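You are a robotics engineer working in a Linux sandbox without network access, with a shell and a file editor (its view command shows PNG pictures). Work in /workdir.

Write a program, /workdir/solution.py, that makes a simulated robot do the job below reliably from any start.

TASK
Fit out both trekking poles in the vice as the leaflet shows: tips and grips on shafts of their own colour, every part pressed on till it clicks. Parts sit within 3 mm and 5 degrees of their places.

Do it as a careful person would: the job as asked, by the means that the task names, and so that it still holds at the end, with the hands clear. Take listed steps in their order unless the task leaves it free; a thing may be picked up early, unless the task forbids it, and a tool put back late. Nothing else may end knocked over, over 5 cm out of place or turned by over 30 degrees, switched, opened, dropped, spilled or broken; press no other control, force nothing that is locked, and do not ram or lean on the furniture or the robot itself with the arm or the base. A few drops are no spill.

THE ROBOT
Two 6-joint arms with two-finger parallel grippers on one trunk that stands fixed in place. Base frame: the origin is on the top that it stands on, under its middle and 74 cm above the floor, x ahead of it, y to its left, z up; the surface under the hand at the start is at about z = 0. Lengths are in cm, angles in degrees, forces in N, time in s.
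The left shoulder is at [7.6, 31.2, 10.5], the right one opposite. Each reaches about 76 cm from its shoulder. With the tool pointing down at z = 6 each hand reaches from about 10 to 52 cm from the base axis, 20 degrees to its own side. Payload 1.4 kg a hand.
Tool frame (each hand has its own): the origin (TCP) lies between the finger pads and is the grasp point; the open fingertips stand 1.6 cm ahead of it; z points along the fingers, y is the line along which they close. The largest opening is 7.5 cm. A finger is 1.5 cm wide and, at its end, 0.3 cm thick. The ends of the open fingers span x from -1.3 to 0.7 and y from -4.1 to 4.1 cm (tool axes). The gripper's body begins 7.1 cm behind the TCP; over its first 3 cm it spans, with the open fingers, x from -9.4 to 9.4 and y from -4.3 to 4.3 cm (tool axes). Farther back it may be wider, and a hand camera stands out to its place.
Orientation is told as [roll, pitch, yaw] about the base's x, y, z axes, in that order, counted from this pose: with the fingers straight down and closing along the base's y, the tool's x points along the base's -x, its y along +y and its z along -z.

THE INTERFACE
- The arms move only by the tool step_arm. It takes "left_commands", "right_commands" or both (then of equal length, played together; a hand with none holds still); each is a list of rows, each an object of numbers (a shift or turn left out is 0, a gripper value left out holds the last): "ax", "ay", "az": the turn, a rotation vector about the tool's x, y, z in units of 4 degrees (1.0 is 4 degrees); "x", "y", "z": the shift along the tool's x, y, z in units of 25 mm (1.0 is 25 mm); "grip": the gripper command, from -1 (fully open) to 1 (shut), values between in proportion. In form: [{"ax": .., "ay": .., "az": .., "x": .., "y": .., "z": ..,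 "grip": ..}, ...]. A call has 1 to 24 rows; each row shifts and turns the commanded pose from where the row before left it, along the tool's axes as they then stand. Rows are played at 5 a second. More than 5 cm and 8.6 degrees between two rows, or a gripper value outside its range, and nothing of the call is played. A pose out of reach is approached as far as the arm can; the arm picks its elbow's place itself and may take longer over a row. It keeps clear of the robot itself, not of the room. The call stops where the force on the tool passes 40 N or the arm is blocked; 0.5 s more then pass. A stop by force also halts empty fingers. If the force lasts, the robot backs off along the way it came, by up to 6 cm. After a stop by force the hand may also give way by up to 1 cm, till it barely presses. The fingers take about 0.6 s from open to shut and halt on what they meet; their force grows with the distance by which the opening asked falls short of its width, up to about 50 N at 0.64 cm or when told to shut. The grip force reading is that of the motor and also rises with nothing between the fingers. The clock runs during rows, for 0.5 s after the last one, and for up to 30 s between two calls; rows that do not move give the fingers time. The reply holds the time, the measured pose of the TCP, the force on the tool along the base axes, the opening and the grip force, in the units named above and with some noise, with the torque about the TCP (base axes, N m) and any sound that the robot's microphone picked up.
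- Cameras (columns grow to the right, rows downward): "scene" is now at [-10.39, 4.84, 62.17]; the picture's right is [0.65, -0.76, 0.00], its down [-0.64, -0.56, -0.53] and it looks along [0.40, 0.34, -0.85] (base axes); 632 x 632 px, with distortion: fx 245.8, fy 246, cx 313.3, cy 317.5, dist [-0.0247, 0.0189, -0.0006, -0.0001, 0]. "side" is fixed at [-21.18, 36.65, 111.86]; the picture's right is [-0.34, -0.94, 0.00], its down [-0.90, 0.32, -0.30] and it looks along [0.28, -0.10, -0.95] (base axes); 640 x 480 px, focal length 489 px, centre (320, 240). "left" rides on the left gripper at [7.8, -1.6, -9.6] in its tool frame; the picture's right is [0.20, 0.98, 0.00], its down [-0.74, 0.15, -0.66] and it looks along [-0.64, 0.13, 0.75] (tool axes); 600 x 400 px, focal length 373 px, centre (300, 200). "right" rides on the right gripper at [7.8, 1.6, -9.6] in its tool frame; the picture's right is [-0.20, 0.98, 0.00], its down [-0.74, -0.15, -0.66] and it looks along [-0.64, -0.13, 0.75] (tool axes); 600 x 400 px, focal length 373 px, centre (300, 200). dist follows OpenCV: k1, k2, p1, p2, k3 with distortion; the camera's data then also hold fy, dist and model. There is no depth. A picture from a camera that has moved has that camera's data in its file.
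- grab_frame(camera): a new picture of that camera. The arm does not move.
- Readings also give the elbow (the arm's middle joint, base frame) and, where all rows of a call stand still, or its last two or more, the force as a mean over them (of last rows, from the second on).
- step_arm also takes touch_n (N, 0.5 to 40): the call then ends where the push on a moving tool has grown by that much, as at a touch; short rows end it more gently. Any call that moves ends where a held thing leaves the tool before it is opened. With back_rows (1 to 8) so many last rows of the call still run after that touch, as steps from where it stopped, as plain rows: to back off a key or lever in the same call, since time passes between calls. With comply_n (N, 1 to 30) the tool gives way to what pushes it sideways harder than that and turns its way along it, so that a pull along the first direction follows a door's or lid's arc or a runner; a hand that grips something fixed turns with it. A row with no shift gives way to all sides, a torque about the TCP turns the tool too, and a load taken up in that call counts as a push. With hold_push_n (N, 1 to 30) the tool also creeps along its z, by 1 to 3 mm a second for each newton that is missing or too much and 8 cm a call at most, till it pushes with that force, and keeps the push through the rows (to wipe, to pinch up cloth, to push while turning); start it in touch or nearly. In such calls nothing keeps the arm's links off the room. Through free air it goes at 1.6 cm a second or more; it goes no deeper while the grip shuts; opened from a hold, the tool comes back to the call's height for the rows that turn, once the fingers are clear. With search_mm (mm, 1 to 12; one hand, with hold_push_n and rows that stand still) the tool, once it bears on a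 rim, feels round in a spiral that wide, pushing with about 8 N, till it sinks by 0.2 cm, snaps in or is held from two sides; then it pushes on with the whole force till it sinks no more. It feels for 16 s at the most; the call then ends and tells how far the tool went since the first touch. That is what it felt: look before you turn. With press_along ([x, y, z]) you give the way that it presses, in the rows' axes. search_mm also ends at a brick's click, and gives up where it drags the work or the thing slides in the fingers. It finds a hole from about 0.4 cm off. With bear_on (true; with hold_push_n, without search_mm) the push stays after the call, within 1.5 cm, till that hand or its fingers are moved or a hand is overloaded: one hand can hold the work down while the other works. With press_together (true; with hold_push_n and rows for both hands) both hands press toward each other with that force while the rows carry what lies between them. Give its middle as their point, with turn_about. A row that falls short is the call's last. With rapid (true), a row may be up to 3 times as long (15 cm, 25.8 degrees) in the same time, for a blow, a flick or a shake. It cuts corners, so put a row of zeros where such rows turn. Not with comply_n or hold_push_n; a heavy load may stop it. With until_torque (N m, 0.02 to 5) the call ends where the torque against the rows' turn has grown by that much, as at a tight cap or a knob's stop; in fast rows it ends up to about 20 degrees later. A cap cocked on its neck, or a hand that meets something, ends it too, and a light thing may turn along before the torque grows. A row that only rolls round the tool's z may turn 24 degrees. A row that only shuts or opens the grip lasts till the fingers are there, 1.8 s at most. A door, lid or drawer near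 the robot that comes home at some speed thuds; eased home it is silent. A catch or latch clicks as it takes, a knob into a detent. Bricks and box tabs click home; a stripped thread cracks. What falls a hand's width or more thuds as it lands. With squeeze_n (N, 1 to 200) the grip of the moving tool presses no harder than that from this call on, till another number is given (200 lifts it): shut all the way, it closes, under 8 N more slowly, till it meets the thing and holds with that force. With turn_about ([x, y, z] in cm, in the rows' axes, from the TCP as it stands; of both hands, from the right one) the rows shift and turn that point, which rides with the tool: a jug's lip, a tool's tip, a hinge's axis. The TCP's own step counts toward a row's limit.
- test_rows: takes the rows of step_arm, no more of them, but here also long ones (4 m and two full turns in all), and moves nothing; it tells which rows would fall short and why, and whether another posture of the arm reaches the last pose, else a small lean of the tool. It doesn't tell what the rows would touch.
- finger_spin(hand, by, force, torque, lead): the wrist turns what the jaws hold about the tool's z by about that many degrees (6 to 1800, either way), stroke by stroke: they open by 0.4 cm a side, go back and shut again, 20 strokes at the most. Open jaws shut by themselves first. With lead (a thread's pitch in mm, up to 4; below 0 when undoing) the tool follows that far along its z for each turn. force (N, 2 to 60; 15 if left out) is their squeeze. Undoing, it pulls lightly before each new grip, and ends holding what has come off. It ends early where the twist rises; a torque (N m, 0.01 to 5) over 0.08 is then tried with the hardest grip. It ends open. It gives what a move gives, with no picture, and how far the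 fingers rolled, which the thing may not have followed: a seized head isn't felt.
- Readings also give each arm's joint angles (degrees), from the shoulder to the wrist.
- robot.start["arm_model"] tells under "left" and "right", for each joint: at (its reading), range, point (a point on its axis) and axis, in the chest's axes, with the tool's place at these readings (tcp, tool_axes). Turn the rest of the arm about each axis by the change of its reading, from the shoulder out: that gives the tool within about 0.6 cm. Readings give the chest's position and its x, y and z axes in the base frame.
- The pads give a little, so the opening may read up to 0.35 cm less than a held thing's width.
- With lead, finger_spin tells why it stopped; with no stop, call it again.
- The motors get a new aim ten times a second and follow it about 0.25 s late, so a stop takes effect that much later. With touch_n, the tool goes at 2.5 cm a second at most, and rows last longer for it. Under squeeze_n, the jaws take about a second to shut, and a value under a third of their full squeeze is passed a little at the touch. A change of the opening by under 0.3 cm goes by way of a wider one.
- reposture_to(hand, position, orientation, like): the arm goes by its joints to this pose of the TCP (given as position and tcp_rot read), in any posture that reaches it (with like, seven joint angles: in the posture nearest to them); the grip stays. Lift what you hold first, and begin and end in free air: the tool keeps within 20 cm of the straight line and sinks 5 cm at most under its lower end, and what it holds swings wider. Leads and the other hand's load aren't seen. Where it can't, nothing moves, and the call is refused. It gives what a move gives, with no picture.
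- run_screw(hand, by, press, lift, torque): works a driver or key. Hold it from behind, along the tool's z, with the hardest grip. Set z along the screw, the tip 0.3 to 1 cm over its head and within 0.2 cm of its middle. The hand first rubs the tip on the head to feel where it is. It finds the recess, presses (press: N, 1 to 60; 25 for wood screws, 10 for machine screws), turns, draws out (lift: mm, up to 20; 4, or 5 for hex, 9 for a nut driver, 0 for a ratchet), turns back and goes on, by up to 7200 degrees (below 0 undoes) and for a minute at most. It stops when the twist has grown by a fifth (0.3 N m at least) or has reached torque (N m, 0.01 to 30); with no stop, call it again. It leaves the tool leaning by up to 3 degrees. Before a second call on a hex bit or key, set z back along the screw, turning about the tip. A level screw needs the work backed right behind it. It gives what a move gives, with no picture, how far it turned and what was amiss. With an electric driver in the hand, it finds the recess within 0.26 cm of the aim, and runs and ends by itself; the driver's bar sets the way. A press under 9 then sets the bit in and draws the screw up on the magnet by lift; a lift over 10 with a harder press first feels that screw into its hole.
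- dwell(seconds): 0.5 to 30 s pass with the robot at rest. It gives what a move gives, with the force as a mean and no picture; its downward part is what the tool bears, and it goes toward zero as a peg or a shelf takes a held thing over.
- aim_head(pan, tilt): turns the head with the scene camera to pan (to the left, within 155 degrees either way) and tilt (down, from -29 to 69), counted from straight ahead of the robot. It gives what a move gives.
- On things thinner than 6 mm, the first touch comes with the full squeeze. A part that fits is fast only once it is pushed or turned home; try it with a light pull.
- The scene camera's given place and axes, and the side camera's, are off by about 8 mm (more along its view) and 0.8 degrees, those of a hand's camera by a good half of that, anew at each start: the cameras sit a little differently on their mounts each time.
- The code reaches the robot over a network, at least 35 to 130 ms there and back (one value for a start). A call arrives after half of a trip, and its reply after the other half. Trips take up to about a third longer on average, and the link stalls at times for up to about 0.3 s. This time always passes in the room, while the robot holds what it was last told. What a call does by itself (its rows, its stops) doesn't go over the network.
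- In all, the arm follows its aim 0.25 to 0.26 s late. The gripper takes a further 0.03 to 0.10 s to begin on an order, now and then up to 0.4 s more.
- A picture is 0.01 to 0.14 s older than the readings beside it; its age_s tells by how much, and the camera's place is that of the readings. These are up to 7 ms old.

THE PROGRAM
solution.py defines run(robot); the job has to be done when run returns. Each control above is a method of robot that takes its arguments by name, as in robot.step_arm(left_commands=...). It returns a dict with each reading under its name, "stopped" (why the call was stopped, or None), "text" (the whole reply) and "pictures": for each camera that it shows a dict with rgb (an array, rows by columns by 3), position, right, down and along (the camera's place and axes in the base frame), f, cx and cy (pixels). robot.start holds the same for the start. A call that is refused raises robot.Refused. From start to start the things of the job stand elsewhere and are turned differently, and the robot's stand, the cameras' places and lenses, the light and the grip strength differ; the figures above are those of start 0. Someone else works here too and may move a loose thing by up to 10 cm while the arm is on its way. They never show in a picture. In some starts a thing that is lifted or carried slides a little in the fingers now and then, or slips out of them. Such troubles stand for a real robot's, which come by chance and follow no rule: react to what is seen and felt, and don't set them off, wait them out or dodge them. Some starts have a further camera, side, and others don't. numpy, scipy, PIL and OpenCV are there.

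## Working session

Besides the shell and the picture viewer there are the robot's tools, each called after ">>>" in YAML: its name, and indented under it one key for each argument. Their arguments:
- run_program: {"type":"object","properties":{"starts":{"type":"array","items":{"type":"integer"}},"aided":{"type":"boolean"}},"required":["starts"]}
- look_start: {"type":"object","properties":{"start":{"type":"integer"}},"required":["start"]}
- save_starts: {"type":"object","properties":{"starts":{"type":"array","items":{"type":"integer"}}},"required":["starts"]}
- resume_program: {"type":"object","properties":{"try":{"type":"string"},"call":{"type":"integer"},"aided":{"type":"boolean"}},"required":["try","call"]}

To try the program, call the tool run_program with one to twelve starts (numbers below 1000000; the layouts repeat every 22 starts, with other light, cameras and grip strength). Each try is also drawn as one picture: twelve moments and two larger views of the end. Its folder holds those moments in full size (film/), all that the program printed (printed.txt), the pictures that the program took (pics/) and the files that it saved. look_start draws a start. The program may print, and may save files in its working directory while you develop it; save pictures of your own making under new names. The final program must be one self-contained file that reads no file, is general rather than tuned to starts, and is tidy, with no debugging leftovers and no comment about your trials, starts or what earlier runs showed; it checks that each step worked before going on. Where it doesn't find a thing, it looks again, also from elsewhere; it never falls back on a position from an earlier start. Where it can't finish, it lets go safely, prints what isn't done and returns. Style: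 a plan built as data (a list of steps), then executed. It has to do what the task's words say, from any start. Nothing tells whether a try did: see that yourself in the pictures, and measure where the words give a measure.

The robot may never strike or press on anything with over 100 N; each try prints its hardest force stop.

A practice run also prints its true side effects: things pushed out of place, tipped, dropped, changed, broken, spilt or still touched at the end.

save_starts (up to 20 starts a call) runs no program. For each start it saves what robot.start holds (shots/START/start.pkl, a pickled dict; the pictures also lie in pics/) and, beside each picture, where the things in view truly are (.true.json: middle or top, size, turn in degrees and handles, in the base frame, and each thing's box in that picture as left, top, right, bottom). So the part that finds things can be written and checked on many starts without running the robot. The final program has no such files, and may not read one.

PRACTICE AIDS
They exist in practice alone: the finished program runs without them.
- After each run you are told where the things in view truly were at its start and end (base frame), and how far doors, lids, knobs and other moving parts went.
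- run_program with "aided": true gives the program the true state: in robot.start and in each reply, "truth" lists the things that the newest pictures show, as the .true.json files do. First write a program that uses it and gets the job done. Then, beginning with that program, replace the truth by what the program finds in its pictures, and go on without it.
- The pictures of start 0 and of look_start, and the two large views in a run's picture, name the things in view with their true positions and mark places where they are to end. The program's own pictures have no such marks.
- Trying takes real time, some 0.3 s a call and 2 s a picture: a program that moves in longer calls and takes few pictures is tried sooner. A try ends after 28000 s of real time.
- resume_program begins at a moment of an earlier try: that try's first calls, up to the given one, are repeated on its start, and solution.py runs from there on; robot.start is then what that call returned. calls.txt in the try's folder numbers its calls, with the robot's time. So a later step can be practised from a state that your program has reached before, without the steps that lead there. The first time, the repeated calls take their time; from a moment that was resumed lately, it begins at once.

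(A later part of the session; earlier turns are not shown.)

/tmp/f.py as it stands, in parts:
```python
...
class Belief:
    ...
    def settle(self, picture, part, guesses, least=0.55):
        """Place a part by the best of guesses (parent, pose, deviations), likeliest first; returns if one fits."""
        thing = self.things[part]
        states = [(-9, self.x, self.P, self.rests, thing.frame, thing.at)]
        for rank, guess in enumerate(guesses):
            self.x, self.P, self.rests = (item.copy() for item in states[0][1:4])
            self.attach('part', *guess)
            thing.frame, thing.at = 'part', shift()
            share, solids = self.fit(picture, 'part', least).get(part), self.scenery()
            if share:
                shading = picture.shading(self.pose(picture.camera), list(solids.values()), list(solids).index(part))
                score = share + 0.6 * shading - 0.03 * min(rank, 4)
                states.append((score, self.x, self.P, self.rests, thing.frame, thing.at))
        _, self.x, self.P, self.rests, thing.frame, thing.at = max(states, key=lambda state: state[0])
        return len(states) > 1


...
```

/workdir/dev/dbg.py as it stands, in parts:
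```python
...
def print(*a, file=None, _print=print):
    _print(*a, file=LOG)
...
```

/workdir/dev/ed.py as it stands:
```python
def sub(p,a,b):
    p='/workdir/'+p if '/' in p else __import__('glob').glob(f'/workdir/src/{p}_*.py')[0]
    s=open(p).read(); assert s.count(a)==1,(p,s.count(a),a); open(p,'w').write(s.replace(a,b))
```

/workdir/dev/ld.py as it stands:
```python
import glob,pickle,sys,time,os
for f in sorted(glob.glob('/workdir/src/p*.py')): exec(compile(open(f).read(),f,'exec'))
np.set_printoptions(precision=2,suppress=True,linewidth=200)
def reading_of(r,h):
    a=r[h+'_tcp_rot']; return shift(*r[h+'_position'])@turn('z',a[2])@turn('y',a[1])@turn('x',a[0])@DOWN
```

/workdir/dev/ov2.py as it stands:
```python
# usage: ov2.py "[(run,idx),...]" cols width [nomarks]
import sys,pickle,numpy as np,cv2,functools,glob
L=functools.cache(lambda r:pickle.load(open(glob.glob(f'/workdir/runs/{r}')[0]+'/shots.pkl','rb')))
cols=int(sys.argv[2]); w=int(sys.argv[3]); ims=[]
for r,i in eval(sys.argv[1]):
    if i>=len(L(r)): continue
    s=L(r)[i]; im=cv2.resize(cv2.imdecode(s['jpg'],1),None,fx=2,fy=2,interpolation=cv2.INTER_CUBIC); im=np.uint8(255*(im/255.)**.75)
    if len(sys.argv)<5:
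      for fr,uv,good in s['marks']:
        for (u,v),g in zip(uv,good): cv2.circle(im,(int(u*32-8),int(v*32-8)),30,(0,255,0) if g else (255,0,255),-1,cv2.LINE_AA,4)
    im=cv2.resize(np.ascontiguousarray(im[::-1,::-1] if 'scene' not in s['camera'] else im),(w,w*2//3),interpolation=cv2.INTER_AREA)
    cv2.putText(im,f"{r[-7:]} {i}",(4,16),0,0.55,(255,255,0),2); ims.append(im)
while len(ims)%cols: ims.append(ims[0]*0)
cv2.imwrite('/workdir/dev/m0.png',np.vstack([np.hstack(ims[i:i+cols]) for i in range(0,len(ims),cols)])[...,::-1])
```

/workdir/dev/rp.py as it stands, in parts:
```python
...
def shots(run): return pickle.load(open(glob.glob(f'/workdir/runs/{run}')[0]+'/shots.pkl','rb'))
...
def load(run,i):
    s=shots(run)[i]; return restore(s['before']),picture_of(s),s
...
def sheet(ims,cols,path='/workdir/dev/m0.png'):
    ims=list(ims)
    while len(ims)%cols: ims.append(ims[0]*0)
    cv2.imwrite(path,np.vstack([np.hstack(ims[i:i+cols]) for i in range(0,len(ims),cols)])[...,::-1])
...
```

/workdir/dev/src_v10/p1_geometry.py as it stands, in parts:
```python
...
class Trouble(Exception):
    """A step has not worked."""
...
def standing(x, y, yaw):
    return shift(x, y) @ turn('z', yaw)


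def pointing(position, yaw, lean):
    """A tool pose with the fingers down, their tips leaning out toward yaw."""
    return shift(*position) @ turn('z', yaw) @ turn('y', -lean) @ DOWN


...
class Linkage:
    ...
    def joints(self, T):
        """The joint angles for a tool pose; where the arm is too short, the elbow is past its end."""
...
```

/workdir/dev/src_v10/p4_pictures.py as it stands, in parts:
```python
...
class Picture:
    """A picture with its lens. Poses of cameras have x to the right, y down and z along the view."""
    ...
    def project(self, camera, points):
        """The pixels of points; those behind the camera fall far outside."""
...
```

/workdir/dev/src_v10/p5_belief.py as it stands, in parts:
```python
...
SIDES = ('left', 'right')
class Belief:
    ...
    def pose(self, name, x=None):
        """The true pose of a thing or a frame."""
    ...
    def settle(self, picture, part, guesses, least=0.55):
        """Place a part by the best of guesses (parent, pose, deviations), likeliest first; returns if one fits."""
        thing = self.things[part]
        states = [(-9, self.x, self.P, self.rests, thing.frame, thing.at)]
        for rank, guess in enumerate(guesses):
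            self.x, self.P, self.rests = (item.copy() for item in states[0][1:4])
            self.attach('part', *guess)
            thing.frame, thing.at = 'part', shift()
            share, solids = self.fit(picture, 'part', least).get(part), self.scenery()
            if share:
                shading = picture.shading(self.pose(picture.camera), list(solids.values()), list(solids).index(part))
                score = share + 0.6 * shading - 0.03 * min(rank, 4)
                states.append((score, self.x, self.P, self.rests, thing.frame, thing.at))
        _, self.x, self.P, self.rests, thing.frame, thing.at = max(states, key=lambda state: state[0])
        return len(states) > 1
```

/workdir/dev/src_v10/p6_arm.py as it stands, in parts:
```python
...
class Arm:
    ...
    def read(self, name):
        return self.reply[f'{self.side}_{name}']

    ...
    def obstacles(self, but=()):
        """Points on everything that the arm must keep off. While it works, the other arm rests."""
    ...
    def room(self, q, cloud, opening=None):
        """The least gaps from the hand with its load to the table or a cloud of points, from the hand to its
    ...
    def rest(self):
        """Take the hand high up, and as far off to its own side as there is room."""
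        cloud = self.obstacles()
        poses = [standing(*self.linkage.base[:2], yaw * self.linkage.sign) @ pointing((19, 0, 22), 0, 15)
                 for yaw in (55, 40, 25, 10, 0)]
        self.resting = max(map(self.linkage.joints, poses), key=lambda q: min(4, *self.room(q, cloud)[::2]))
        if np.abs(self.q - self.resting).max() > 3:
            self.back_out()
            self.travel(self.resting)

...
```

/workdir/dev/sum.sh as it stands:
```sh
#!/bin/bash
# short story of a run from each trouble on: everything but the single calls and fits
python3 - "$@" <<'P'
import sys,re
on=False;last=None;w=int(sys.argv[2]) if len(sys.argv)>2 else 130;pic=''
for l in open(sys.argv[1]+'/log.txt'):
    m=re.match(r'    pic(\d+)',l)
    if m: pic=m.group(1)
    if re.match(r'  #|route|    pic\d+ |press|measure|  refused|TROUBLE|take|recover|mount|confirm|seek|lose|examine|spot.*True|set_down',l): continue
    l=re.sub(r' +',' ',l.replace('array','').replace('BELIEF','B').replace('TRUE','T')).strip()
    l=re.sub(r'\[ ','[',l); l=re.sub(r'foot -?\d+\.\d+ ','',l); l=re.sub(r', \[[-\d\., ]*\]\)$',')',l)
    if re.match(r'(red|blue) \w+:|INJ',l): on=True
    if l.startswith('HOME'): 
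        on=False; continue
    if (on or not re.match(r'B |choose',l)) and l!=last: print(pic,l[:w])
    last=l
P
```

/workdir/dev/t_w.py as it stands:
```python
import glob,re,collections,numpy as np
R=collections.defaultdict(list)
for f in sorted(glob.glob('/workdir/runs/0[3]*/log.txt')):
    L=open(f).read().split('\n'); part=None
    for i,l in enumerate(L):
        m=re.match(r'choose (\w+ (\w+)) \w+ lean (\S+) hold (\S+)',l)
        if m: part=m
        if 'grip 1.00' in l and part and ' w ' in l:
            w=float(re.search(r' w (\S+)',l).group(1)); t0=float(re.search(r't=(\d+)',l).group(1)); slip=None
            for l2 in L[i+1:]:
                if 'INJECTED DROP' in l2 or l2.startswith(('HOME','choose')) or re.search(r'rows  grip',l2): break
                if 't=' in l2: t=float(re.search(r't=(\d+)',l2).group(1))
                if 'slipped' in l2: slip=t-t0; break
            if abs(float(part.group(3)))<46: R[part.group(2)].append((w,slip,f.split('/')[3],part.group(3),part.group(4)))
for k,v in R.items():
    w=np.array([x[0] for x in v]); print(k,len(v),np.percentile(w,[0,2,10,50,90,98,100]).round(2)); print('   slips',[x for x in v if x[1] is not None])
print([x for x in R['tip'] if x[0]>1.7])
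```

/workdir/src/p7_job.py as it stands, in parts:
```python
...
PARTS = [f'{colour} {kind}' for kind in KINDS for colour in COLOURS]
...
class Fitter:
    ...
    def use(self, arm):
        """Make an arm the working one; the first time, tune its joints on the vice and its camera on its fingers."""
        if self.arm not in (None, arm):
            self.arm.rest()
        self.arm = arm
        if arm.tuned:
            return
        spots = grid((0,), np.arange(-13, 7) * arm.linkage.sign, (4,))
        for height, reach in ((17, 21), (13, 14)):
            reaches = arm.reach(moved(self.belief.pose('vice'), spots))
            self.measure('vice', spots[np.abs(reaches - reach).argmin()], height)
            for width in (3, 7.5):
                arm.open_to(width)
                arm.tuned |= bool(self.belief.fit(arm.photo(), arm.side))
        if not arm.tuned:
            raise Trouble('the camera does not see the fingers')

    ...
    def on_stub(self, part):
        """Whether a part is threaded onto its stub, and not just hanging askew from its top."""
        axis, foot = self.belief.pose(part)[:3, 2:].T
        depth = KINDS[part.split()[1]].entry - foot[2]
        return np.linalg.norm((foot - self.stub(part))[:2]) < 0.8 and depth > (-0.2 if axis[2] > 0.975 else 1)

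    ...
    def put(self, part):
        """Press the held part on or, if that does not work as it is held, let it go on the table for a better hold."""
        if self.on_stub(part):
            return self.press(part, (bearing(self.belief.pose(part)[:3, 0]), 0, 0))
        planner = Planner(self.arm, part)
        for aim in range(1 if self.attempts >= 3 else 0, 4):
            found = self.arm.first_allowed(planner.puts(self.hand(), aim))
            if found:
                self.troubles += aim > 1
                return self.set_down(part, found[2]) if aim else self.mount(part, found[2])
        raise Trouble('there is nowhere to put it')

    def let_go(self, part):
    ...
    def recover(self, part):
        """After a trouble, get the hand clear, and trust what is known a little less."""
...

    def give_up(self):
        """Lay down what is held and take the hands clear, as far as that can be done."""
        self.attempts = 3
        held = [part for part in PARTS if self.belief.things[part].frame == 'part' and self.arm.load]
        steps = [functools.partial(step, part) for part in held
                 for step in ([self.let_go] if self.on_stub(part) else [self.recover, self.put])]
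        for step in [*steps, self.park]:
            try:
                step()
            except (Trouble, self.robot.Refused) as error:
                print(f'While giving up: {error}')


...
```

View /workdir/runs/033_start100/film.png

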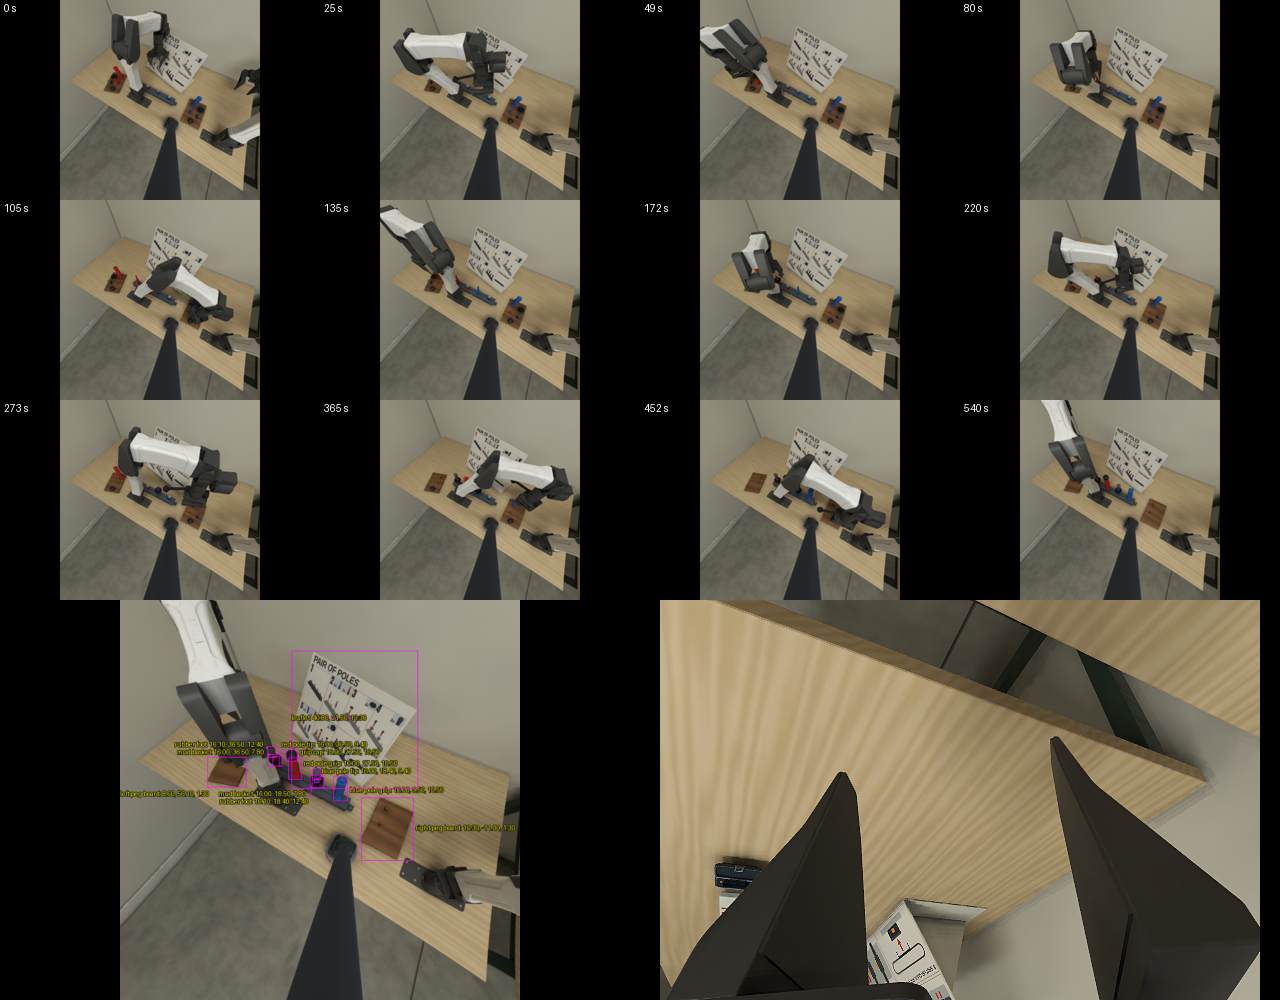

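```bash
cd /workdir && export OMP_NUM_THREADS=1; dev/sum.sh runs/033_start102 130 | head -70; grep -n -B7 -A3 "tip: it has slipped\|tip: the arm was\|tip: the fingers" runs/033_start102/log.txt | grep -v "route\|TROUBLE" | cut -c1-230
```

```text
 DROPS {}
10 red tip: it has slipped out of the fingers
10 red tip: the arm was stopped: stopped in row 1 (right hand): the held thing left the tool; the commanded pose is now the measured 
11 next [17.41 0.29 0. ] 0
13 patches [([18.14, 1.61, 1. ])]
14 B red tip [17.34 0.02 4.65] tilt 0.4 T ([17.6, 0.0, 4.6], 0)
14 choose red tip right lean 5 hold 3.3 twist 105 roll 0
18 B red tip [17.35 0.08 7.5 ] tilt 0.3 T ([17.6, 0.1, 7.5], 0)
20 B red tip [15.97 -13.51 9.48] tilt 0.1 T ([16.0, -13.5, 9.5], 0)
21 choose blue tip right lean -0 hold 3.3 twist -42 roll 0
22 choose blue tip right lean -5 hold 3.3 twist -35 roll 0
26 B blue tip [3.55 -54.76 6.93] tilt 0.9 T ([3.4, -54.5, 7.5], 0)
28 B blue tip [26.86 -11.94 3.42] tilt 0.1 T ([26.8, -12.2, 3.6], 0)
29 B blue tip [26.74 -12.01 3.44] tilt 0.0 T ([26.8, -12.2, 3.6], 0)
29 choose blue tip right lean -0 hold 3.3 twist -0 roll 0
34 B blue tip [26.73 -11.94 6.48] tilt 0.6 T ([26.8, -12.1, 6.5], 0)
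34 blue tip: it has slipped out of the fingers
35 next [16.66 -31.19 0. ] 0
37 patches [([21.96, -22.86, 0. ])]
37 next [21.96 -22.86 0. ] 1
39 patches [([21.98, -22.88, 0. ])]
40 B blue tip [22.57 -22.87 0.84] tilt 96.5 T ([22.6, -23.0, 0.8], 96)
40 choose blue tip left lean -55 hold 5.8 twist -87 roll -17
51 blue tip: the fingers did not close on it
51 next [19.14 -23.92 0. ] 0
53 patches [([23.08, -23.79, 0. ])]
54 B blue tip [22.98 -24.02 0.83] tilt 96.9 T ([23.0, -24.2, 0.8], 96)
54 choose blue tip left lean -55 hold 5.8 twist -83 roll -17
59 B blue tip [23.06 -24.62 3.9 ] tilt 97.1 T ([23.1, -24.4, 3.9], 96)
60 blue tip: it has slipped out of the fingers
60 next [19.93 -25.51 0. ] 0
62 patches [([22.71, -29.01, 0. ])]
63 B blue tip [23.17 -28.6 0.87] tilt 96.6 T ([23.2, -28.6, 0.8], 96)
63 choose blue tip right lean 65 hold 6.3 twist 34 roll -17
67 B blue tip [23.5 -28.83 3.27] tilt 92.4 T ([23.4, -28.7, 3.6], 96)
69 B blue tip [23.99 -68.91 3.4 ] tilt 0.3 T ([23.7, -68.7, 3.6], 0)
70 B blue tip [24.09 -68.75 3.41] tilt 0.2 T ([23.7, -68.7, 3.6], 0)
70 choose blue tip right lean 5 hold 3.3 twist 0 roll 0
75 B blue tip [24.06 -68.71 6.39] tilt 0.5 T ([23.7, -68.8, 6.5], 0)
78 B blue tip [15.96 -31.43 9.41] tilt 0.4 T ([16.0, -31.5, 9.4], 1)
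79 choose red basket right lean -0 hold 2.1 twist 7 roll 0
80 choose red basket right lean 0 hold 2.1 twist 7 roll 0
84 B red basket [20.85 7.53 4.75] tilt 2.0 T ([21.1, 7.5, 4.7], 1)
89 B red basket [15.96 -13.5 7.98] tilt 0.4 T ([16.0, -13.5, 7.9], 2)
90 choose blue basket right lean 10 hold 2.0 twist -35 roll 0
95 B blue basket [8.55 -60.88 4.7 ] tilt 1.0 T ([8.4, -60.8, 4.7], 0)
100 B blue basket [15.89 -31.35 7.82] tilt 0.5 T ([16.0, -31.5, 7.8], 0)
101 choose red foot right lean 10 hold 3.1 twist -0 roll 0
107 B red foot [14.7 5.59 5.63] tilt 0.8 T ([14.9, 5.6, 5.6], 0)
110 straighten red foot
111 B red foot [15.9 -13.46 12.48] tilt 0.7 T ([16.1, -13.4, 12.5], 1)
112 choose blue foot right lean 25 hold 3.0 twist 21 roll 0
113 choose blue foot right lean 20 hold 3.1 twist 14 roll 0
117 B blue foot [2.27 -60.52 5.75] tilt 0.4 T ([2.0, -60.4, 5.7], 0)
121 straighten blue foot
125 B blue foot [16.05 -31.53 12.27] tilt 0.8 T ([16.1, -31.5, 12.4], 1)
126 choose red grip right lean 10 hold 6.6 twist -0 roll 0
132 B red grip [23.61 2.21 9.75] tilt 0.4 T ([23.8, 2.1, 9.8], 0)
135 B red grip [15.98 -22.57 10.32] tilt 0.4 T ([16.0, -22.5, 10.5], 0)
136 choose blue grip right lean 5 hold 6.7 twist 0 roll 0
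137 choose blue grip right lean 10 hold 6.6 twist 0 roll 0
142 B blue grip [9.98 -54.88 9.53] tilt 1.0 T ([9.8, -54.9, 9.5], 1)
145 B blue grip [16.06 -40.33 10.4 ] tilt 0.4 T ([16.0, -40.5, 10.5], 0)
146 choose red cap right lean 25 hold 1.9 twist 7 roll 0
151 B red cap [11.29 0.62 4.81] tilt 0.9 T ([11.4, 0.6, 4.7], 0)
154 B red cap [15.98 -22.59 16.33] tilt 0.6 T ([16.0, -22.5, 16.5], 0)
155 choose blue cap right lean 20 hold 1.9 twist 0 roll 0
160 B blue cap [-2.45 -56.69 5. ] tilt 0.9 T ([-2.6, -56.6, 4.9], 0)
162 B blue cap [16. -40.39 16.34] tilt 0.4 T ([16.0, -40.5, 16.5], 0)
163 Both poles are fitted out.
63-    pic10 red   [ 0.   -0.02 -0.05 -0.01 -0.02 -0.07] ok 0.97 n=290 
64-    BELIEF red tip [17.25  0.1   7.4 ] foot 3.82 tilt 0.4 TRUE ([17.6, 0.1, 7.4], 0, [3.8, 11.0])
66-mount red tip
68-  #40 t=53 R 5 rows   [18.69  0.6  13.04] F [-0.1  2.   0.7] w 0.02 38.5 
70:red tip: it has slipped out of the fingers
71-recover red tip
72-lose red tip
73-  #41 t=54 R 6 rows   [18.75  0.6  13.09] F [ 0.4 -0.1 -0.1] w 0.02 38.4 {'stopped': 'stopped in row 1 (right hand): the held thing left the tool; the commanded pose is now the measured one', 'stopped in row 1 (right hand)': 't
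75:red tip: the arm was stopped: stopped in row 1 (right hand): the held thing left the tool; the commanded pose is now the measured one
76-recover red tip
77-  #42 t=56 R 6 rows   [18.77  0.56 15.44] F [0.5 1.5 0.1] w 0.02 38.6 
--
257-    BELIEF blue tip [ 26.73 -11.94   6.48] foot 2.90 tilt 0.6 TRUE ([26.8, -12.1, 6.5], 0, [2.9, 10.1])
259-mount blue tip
261-  #131 t=178 R 5 rows   [ 27.06 -12.39  13.  ] F [-1.1 -0.6 -1.9] w 1.5 55.3 
262-  #132 t=182 R 20 rows   [ 15.51 -31.39  13.34] F [-0.5 -0.3  0.5] w 0.0 44.0 {'stopped': 'stopped in row 19 (right hand): the held thing left the tool; the commanded pose is now the measured one', 'heard': 'thud', 'stopped in
264:blue tip: it has slipped out of the fingers
265-recover blue tip
266-lose blue tip
267-  #133 t=186 R 20 rows   [ 15.6  -31.37  16.52] F [0.1 0.8 0.7] w 0.0 43.1 
--
386-  #176 t=244 L 2 rows {'touch_n': 15}  [ 24.25 -23.52   3.27] F [-2.7  4.1 -1.7] w 3.62 0.1 
387-    pic51 part  [ 0.   -0.01  0.04  0.05 -0.12  0.04] ok 0.79 n=125 
388-  #178 t=245 L 1 rows  grip 1.00 [ 24.22 -23.69   3.62] F [0.  0.3 0.4] w 0.0 42.9 
389-  #179 t=246 L 1 rows  grip 0.04 [ 24.26 -23.64   3.63] F [0.1 0.7 0.1] w 3.57 0.1 
390-lose blue tip
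393:blue tip: the fingers did not close on it
394-recover blue tip
395-  #180 t=252 L 23 rows   [ 24.62 -23.17   3.98] F [ 1.6 -2.7 -0.5] w 3.57 0.0 
396-  #181 t=257 L 23 rows   [ 24.35 -23.48   5.3 ] F [-2.5  5.3 -0.1] w 3.57 0.1 
--
459-set_down blue tip
460-    pic60 part  [ 0.   -0.    0.01  0.08  0.02 -0.  ] ok 0.69 n=61 
461-    pic60 shading 0.49
463-  #209 t=294 L 17 rows   [ 24.83 -24.32   6.19] F [-2.1  4.3 -0.5] w 0.01 43.1 {'stopped': 'stopped in row 3 (left hand): the held thing left the tool; the commanded pose is now the measured one', 'stopped in row 3 (left hand)
465:blue tip: it has slipped out of the fingers
466-recover blue tip
467-lose blue tip
468-  #210 t=300 L 22 rows   [ 25.11 -24.12   6.77] F [ 0.3 -0.1  0.2] w 0.01 42.9 
```

```bash
cd /workdir && export OMP_NUM_THREADS=1; python3 dev/t_w.py | cut -c1-600; n=$(grep -n "take blue tip" runs/033_start102/log.txt | head -1 | cut -d: -f1); tail -n +$n runs/033_start102/log.txt | cut -c1-150 | uniq -c | sed -n 12,60p; python3 dev/ov2.py "[('033_start102',25),('033_start102',26),('033_start102',27),('033_start102',50),('033_start102',51),('033_start102',59)]" 3 500
```

```text
tip 63 [1.47 1.47 1.48 1.5  1.53 1.54 1.56]
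   slips [(1.5, 5.0, '033_start102', '-0', '3.3'), (1.5, 9.0, '033_start102', '-0', '3.3')]
basket 64 [4.73 4.74 4.75 4.8  4.94 4.99 4.99]
   slips [(4.76, 6.0, '032_start88', '0', '2.1')]
foot 61 [2.38 2.38 2.4  2.42 2.44 2.45 2.46]
   slips []
grip 60 [2.97 2.98 3.   3.03 3.05 3.07 3.07]
   slips []
cap 65 [3.41 3.42 3.43 3.46 3.49 3.5  3.51]
   slips [(3.46, 5.0, '030_start77', '30', '1.9'), (3.46, 5.0, '030_start80', '25', '1.9')]
[]
      1     pic22 leaflet [-0.  0.  0.  0. -0. -0.] FAILED 0.00 n=0 
      1 route [17.2  10.    7.66]
      1 route [17.2  12.19]
      1 choose blue tip right lean -5 hold 3.3 twist -35 roll 0
      1   #89 t=121 R 1 rows  grip 0.04 [  3.15 -45.18  17.17] F [-0.6 -1.4  0.4] w 3.61 0.1 
      1 route [17.17 10.    7.66]
      1   #90 t=125 R 10 rows   [  2.56 -53.04  10.12] F [-0.7  0.6  2.4] w 3.61 0.0 
      1   #91 t=126 R 4 rows   [  2.78 -53.25   7.73] F [0.8 2.1 0.6] w 3.61 0.1 
      1     pic23 blue  [-0.15  0.11 -0.01 -0.25 -0.23 -0.09] ok 0.94 n=370 
      1   #93 t=128 R 3 rows {'touch_n': 15}  [  2.89 -53.26   5.6 ] F [-0.1  3.  -0.4] w 3.61 0.1 
      1     pic24 blue  [-0.04 -0.01  0.   -0.11 -0.05 -0.06] ok 0.96 n=366 
      1   #95 t=129 R 2 rows {'touch_n': 15}  [  2.79 -53.3    4.69] F [-0.2 -0.1  0.5] w 3.61 0.1 
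      1     pic25 blue  [ 0.06  0.01 -0.03  0.01  0.    0.05] ok 0.95 n=377 
      1   #97 t=130 R 1 rows  grip 1.00 [  2.77 -53.33   4.7 ] F [0.5 1.5 0.4] w 1.5 56.2 
      1   #98 t=132 R 6 rows   [  2.82 -53.31   7.62] F [-0.1 -0.3 -2.1] w 1.5 56.0 
      1     pic26 part  [0. 0. 0. 0. 0. 0.] FAILED 0.77 n=86 
      1     pic26 part  [-0.01  0.01 -0.01 -0.17 -0.36 -0.  ] ok 0.78 n=85 
      1     pic26 shading -0.22
      1     pic26 part  [-0.    0.01 -0.04  0.08 -1.57 -0.  ] ok 0.78 n=85 
      1     pic26 shading -0.18
      1     pic26 part  [ 0.01  0.01 -0.09  0.12 -2.18 -0.  ] ok 0.71 n=85 
      1     pic26 shading -0.04
      1     pic26 part  [-0.03 -0.03 -1.98 -0.7   0.68 -0.  ] ok 0.73 n=82 
      1     pic26 shading 0.03
      1     pic26 part  [0. 0. 0. 0. 0. 0.] FAILED 0.07 n=80 
      1     pic26 blue  [ 0.01 -0.09 -0.03  0.07  0.02  0.01] ok 0.97 n=222 
      1     BELIEF blue tip [  3.55 -54.76   6.93] foot 3.35 tilt 0.9 TRUE ([3.4, -54.5, 7.5], 0, [3.9, 11.1])
      1 route [ 7.61 16.   16.    6.53]
      1 set_down blue tip
      1     pic27 part  [0. 0. 0. 0. 0. 0.] FAILED 0.72 n=82 
      1     pic27 part  [-0.02 -0.01 -0.02  0.21 -0.13  0.  ] ok 0.73 n=81 
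      1     pic27 shading 0.00
      1     pic27 part  [ 0.04 -0.   -0.14  0.05 -0.86  0.  ] ok 0.67 n=83 
      1     pic27 shading 0.02
      1     pic27 part  [ 0.13  0.01 -0.34  0.47 -1.51  0.  ] ok 0.74 n=85 
      1     pic27 shading -0.02
      1     pic27 part  [ 0.03 -0.03 -2.07 -0.76  1.62  0.  ] ok 0.47 n=85 
      1     pic27 shading 0.15
      1     pic27 part  [0. 0. 0. 0. 0. 0.] FAILED 0.12 n=72 
      1 route [ 7.61 16.   16.    6.5 ]
      1   #102 t=137 R 7 rows   [  3.48 -47.64  15.99] F [ 0.7 -0.1 -0.5] w 1.5 55.9 
      1   #103 t=142 R 20 rows   [ 21.58 -38.48  16.07] F [-1.1  1.1 -2.9] w 1.5 56.1 
      1   #104 t=146 R 20 rows   [ 19.63 -18.28  15.95] F [1.6 1.1 0.1] w 1.5 56.0 
      1   #105 t=148 R 8 rows   [ 27.01 -12.43   6.51] F [-0.3 -0.4  1.3] w 1.5 56.3 
      1     pic28 part  [ 0.05 -0.01 -0.09  0.22  1.08  0.  ] ok 0.99 n=80 
      1     pic28 shading 0.16
      1   #107 t=151 R 11 rows {'touch_n': 12}  [ 27.11 -12.39   4.45] F [0.3 1.  0.3] w 1.5 56.2 
      1   #108 t=153 R 4 rows {'touch_n': 6}  [ 26.97 -12.33   3.69] F [ 1.3  2.3 -0.2] w 1.5 56.0 
      1   #109 t=154 R 1 rows  grip 0.04 [ 26.97 -12.36   3.69] F [ 0.3 -0.3 -0.7] w 3.62 0.1 
```

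View /workdir/dev/m0.png

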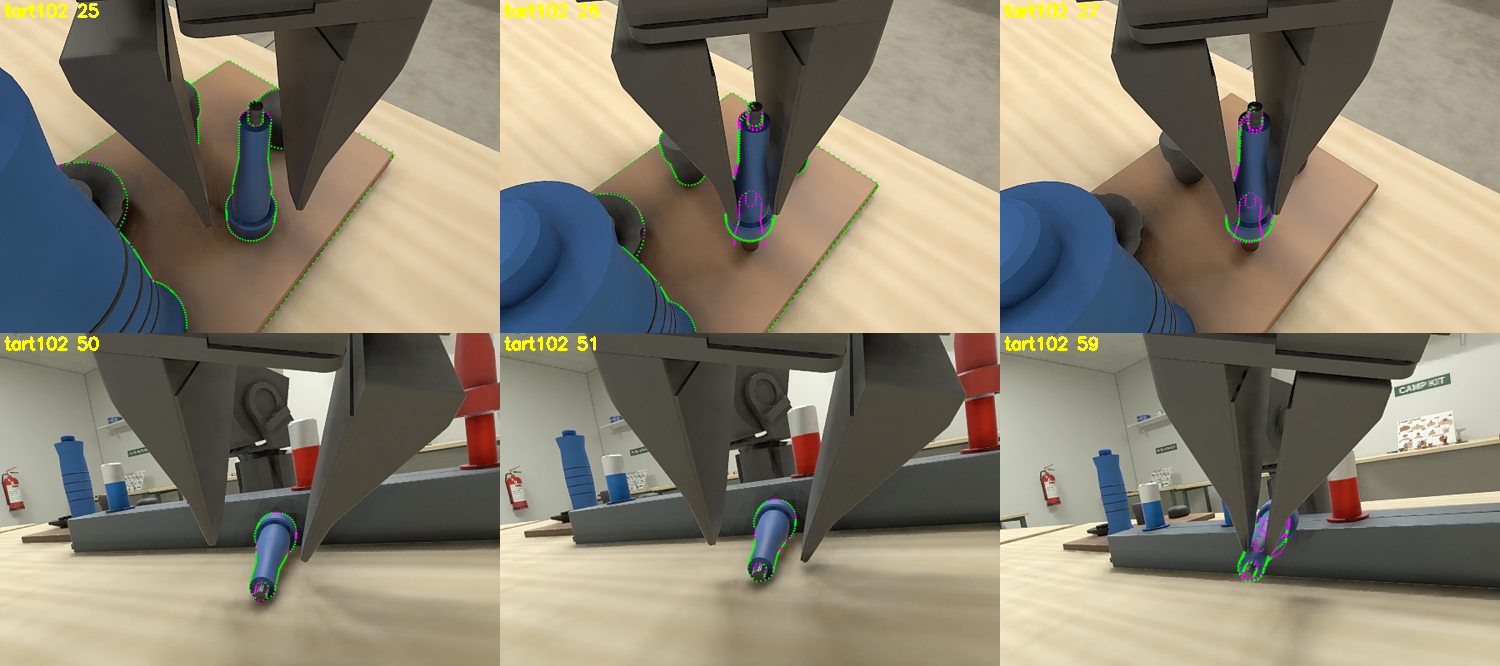

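```bash
cd /workdir && export OMP_NUM_THREADS=1; cat > dev/t_s.py <<'E'
exec(open('/workdir/dev/rp.py').read())
import json
ims=[]
for run in ('033_start100','033_start101','033_start96','033_start92','033_start102','033_start91'):
    j=json.load(open(f'runs/{run}/pics/000_scene.json')); im=cv2.imread(f'runs/{run}/pics/000_scene.png')[...,::-1].copy()
    j=dict(j); 
    if run=='033_start100': print(j.keys())
    p=Picture({'pictures':{'scene':dict(j,rgb=im)}},'scene')
    for P,c in (((27.4,-48,0),(255,0,0)),((35,-54,0),(255,0,255)),((17,-45.6,0),(0,255,0)),((27.4,48,0),(255,0,0)),((27.4,-70,0),(0,0,255))):
        u,v=p.project(p.given,np.array([P]))[0]
        cv2.circle(im,(int(u),int(v)),4,c,-1)
    ims.append(cv2.resize(im[:480],(530,402)))
sheet(ims,3)
E
python3 dev/t_s.py
```

```text
dict_keys(['position', 'right', 'down', 'along', 'f', 'cx', 'cy', 'fy', 'dist', 'model', 'age_s'])
```

View /workdir/dev/m0.png

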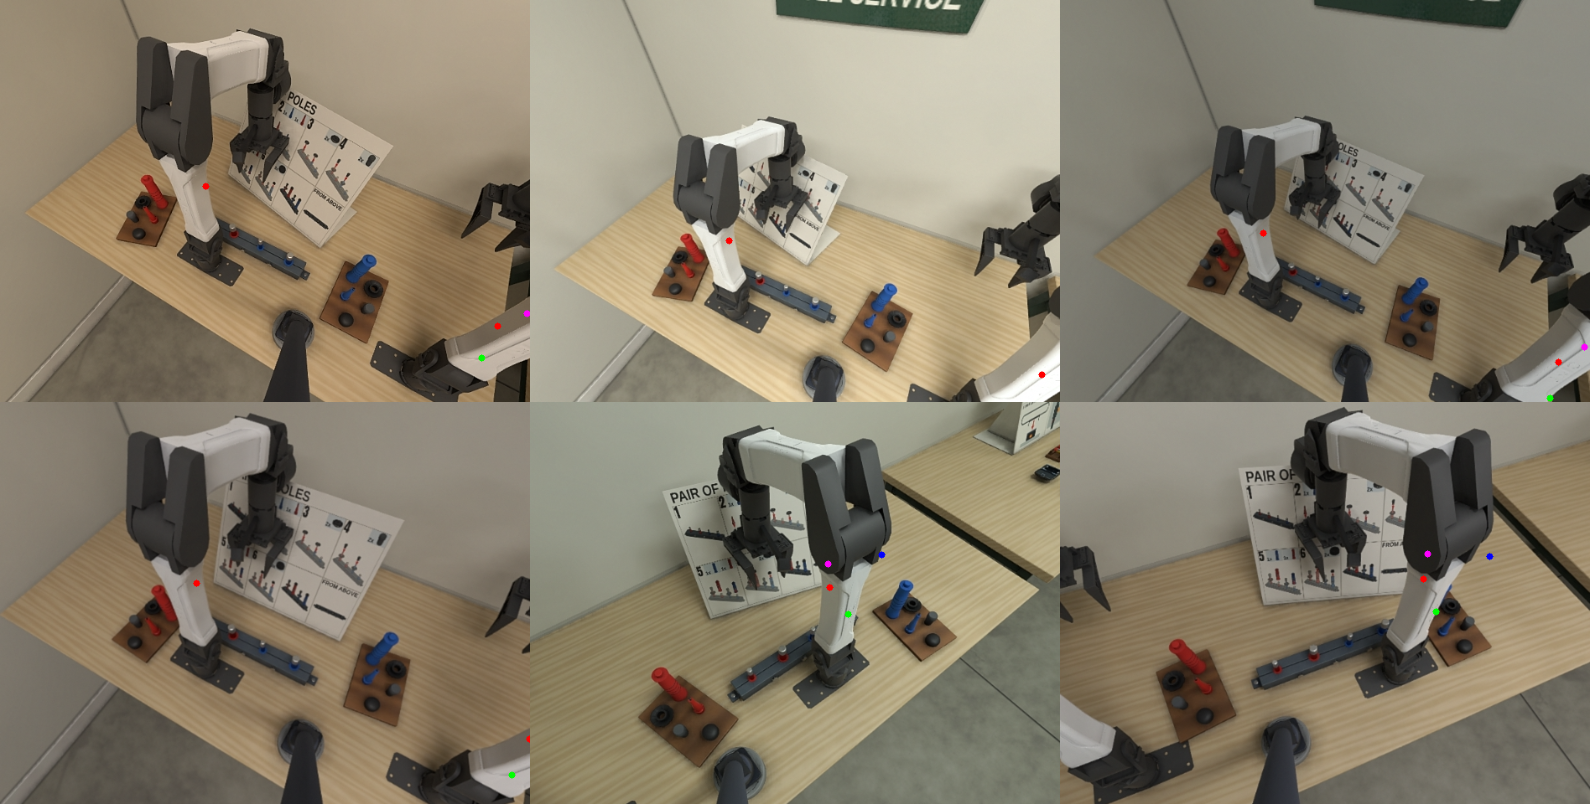

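```bash
cd /workdir && python3 - <<'E'
exec(open('dev/ed.py').read())
sub('p6', '''        """Take the hand high up, and as far off to its own side as there is room."""
        cloud = self.obstacles()
        poses = [standing(*self.linkage.base[:2], yaw * self.linkage.sign) @ pointing((19, 0, 22), 0, 15)
                 for yaw in (55, 40, 25, 10, 0)]
''', '''        """Take the hand high up and off to its own side, if there is room so far out that the elbow stays away too."""
        cloud = self.obstacles()
        poses = [standing(*self.linkage.base[:2], yaw * self.linkage.sign) @ pointing((reach, 0, 22), 0, 15)
                 for reach, yaw in ((29, 42), (29, 25), (19, 25), (19, 10), (19, 0))]
''')
sub('p7', '''        raise Trouble('there is nowhere to put it')
''', '''        self.arm.rest()
        raise Trouble('there was no way to put it anywhere')
''')
sub('p5_', '''                score = share + 0.6 * shading - 0.03 * min(rank, 4)
''', '''                score = share + 0.6 * shading * (guess[0] not in SIDES) - 0.03 * min(rank, 4)
''')
sub('p7', '''        held = [part for part in PARTS if self.belief.things[part].frame == 'part' and self.arm.load]
        steps = [functools.partial(step, part) for part in held
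                 for step in ([self.let_go] if self.on_stub(part) else [self.recover, self.put])]
        for step in [*steps, self.park]:
            try:
                step()
''', '''        work = [part for part in PARTS if self.belief.things[part].frame == 'part']
        for step in [functools.partial(self.lay_down, part) for part in 4 * work] + [self.park]:
            try:
                step()
''')
sub('p7', '''    def give_up(self):
''', '''    def lay_down(self, part):
        if self.arm.load:
            self.recover(part)
            (self.let_go if self.on_stub(part) else self.put)(part)

    def give_up(self):
''')
E
cat dev/ed.py; grep -n "shading" src/p5_belief.py; cat > dev/t_r.py <<'E'
exec(open('/workdir/dev/rp.py').read())
for d in sorted(glob.glob('/workdir/runs/03[023]*')):
    run=os.path.basename(d); B,p,s=load(run,8); out=[]
    for side in SIDES:
        a=B.arms[side]; a.resting=a.q
    for side in SIDES:
        a=B.arms[side]; cloud=a.obstacles()
        C=((29, 42), (29, 25), (19, 25), (19, 10), (19, 0))
        r=[min(4,*a.room(a.linkage.joints(standing(*a.linkage.base[:2], yaw * a.linkage.sign) @ pointing((reach, 0, 22), 0, 15)),cloud)[::2]) for reach,yaw in C]
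        out.append((C[int(np.argmax(r))],np.round(r,1)))
    print(run,round(B.pose('vice')[1,3]),*out[0],*out[1])
    shots.cache_clear()
E
OMP_NUM_THREADS=1 python3 dev/t_r.py
```

```text
def sub(p,a,b):
    p='/workdir/'+p if '/' in p else __import__('glob').glob(f'/workdir/src/{p}_*.py')[0]
    s=open(p).read(); assert s.count(a)==1,(p,s.count(a),a); open(p,'w').write(s.replace(a,b))
179:                shading = picture.shading(self.pose(picture.camera), list(solids.values()), list(solids).index(part))
180:                score = share + 0.6 * shading - 0.03 * min(rank, 4)
030_start76 22 (19, 10) [3.7 2.6 3.4 4.  4. ] (29, 42) [4 4 4 4 4]
030_start77 24 (19, 0) [3.8 2.6 2.7 3.9 4. ] (29, 42) [4 4 4 4 4]
030_start78 23 (29, 42) [4.  2.7 3.1 4.  4. ] (29, 42) [4 4 4 4 4]
030_start79 23 (29, 42) [4.  2.8 3.2 4.  4. ] (29, 42) [4 4 4 4 4]
030_start80 -27 (19, 0) [-3.5 -2.5 -2.1  1.1  4. ] (19, 25) [3.4 4.  4.  4.  4. ]
030_start81 -17 (19, 25) [-1.4  1.7  4.   4.   4. ] (19, 10) [2.5 3.3 3.8 4.  4. ]
030_start82 -17 (19, 25) [-1.4  1.6  4.   4.   4. ] (29, 25) [3.6 4.  4.  4.  4. ]
030_start83 -17 (19, 10) [-1.8  1.1  2.8  4.   4. ] (19, 25) [2.6 3.8 4.  4.  4. ]
032_start111 -17 (19, 25) [-1.6  1.7  4.   4.   4. ] (29, 25) [2.9 4.  4.  4.  4. ]
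032_start114 23 (29, 42) [4.  2.6 2.9 3.9 4. ] (29, 42) [4 4 4 4 4]
032_start115 -17 (19, 10) [-1.5  1.2  2.9  4.   4. ] (19, 10) [2.5 3.5 3.9 4.  4. ]
032_start84 -16 (19, 25) [-1.7  1.3  4.   4.   4. ] (19, 10) [2.4 3.1 3.7 4.  4. ]
032_start85 23 (29, 42) [4.  3.  3.1 4.  4. ] (29, 42) [4 4 4 4 4]
032_start86 -27 (19, 0) [-3.6 -2.5 -1.8  1.2  4. ] (19, 25) [2.9 3.7 4.  4.  4. ]
032_start87 -17 (19, 10) [-1.9  1.5  3.5  4.   4. ] (19, 25) [2.8 3.8 4.  4.  4. ]
032_start88 23 (19, 10) [3.5 2.4 3.1 4.  4. ] (29, 42) [4 4 4 4 4]
032_start89 -17 (19, 25) [-1.8  1.7  4.   4.   4. ] (29, 25) [3. 4. 4. 4. 4.]
032_start90 23 (29, 42) [4.  3.2 3.4 4.  4. ] (29, 42) [4 4 4 4 4]
033_start100 23 (19, 0) [4.  2.6 2.8 3.8 4. ] (29, 42) [4 4 4 4 4]
033_start101 23 (29, 42) [4.  3.  3.4 4.  4. ] (29, 42) [4 4 4 4 4]
033_start102 -27 (19, 0) [-3.3 -2.7 -2.6  0.8  4. ] (19, 25) [3.2 3.9 4.  4.  4. ]
033_start91 -16 (19, 25) [-1.2  1.6  4.   4.   4. ] (19, 25) [2.2 1.8 4.  4.  4. ]
033_start92 22 (29, 42) [4.  2.8 3.1 4.  4. ] (29, 42) [4 4 4 4 4]
033_start93 -18 (19, 10) [-2.   0.7  2.2  4.   4. ] (19, 25) [2.7 3.9 4.  4.  4. ]
033_start94 -17 (19, 10) [-2.2  1.   3.4  4.   4. ] (19, 10) [2.4 3.2 3.7 4.  4. ]
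033_start95 -17 (19, 10) [-1.8  1.1  2.7  4.   2.7] (19, 25) [3.  1.4 4.  4.  4. ]
033_start96 23 (29, 42) [4.  2.9 3.4 4.  4. ] (29, 42) [4 4 4 4 4]
033_start97 23 (29, 42) [4.  2.8 2.9 4.  4. ] (29, 42) [4 4 4 4 4]
033_start98 24 (19, 10) [3.7 2.6 3.3 4.  4. ] (29, 42) [4 4 4 4 4]
033_start99 23 (29, 42) [4.  2.9 3.1 4.  4. ] (29, 42) [4 4 4 4 4]Traceback (most recent call last):
  File "<stdin>", line 15, in <module>
  File "<string>", line 2, in sub
IndexError: list index out of range
```

```bash
cd /workdir && python3 - <<'E'
exec(open('dev/ed.py').read())
sub('p6', '((29, 42), (29, 25), (19, 25), (19, 10), (19, 0))', '((29, 42), (19, 55), (19, 40), (19, 25), (19, 10), (19, 0))')
sub('p5', '''                score = share + 0.6 * shading - 0.03 * min(rank, 4)
''', '''                score = share + 0.6 * shading * (guess[0] not in SIDES) - 0.03 * min(rank, 4)
''')
sub('p5', '''        """Place a part by the best of guesses (parent, pose, deviations), likeliest first; returns if one fits."""
''', '''        """Place a part by the best of guesses (parent, pose, deviations), likeliest first; returns if one fits.

        Of a part that lies loose, the shading helps to tell which way up it is.
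        """
''')
sub('p7', '''        held = [part for part in PARTS if self.belief.things[part].frame == 'part' and self.arm.load]
        steps = [functools.partial(step, part) for part in held
                 for step in ([self.let_go] if self.on_stub(part) else [self.recover, self.put])]
        for step in [*steps, self.park]:
            try:
                step()
''', '''        work = [part for part in PARTS if self.belief.things[part].frame == 'part']
        for step in [functools.partial(self.lay_down, part) for part in 4 * work] + [self.park]:
            try:
                step()
''')
sub('p7', '''    def give_up(self):
''', '''    def lay_down(self, part):
        if self.arm.load:
            self.recover(part)
            (self.let_go if self.on_stub(part) else self.put)(part)

    def give_up(self):
''')
E
grep -n -B3 -A3 "no way to put" src/p7_job.py; cat src/p*.py > /tmp/f.py; awk 'length>120' /tmp/f.py; python3 dev/lint.py /tmp/f.py | grep -v shadows; dev/build.sh
```

```text
507-                self.troubles += aim > 1
508-                return self.set_down(part, found[2]) if aim else self.mount(part, found[2])
509-        self.arm.rest()
510:        raise Trouble('there was no way to put it anywhere')
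511-
512-    def let_go(self, part):
513-        """Open the fingers, draw them off a little, and note where the part stays."""
```

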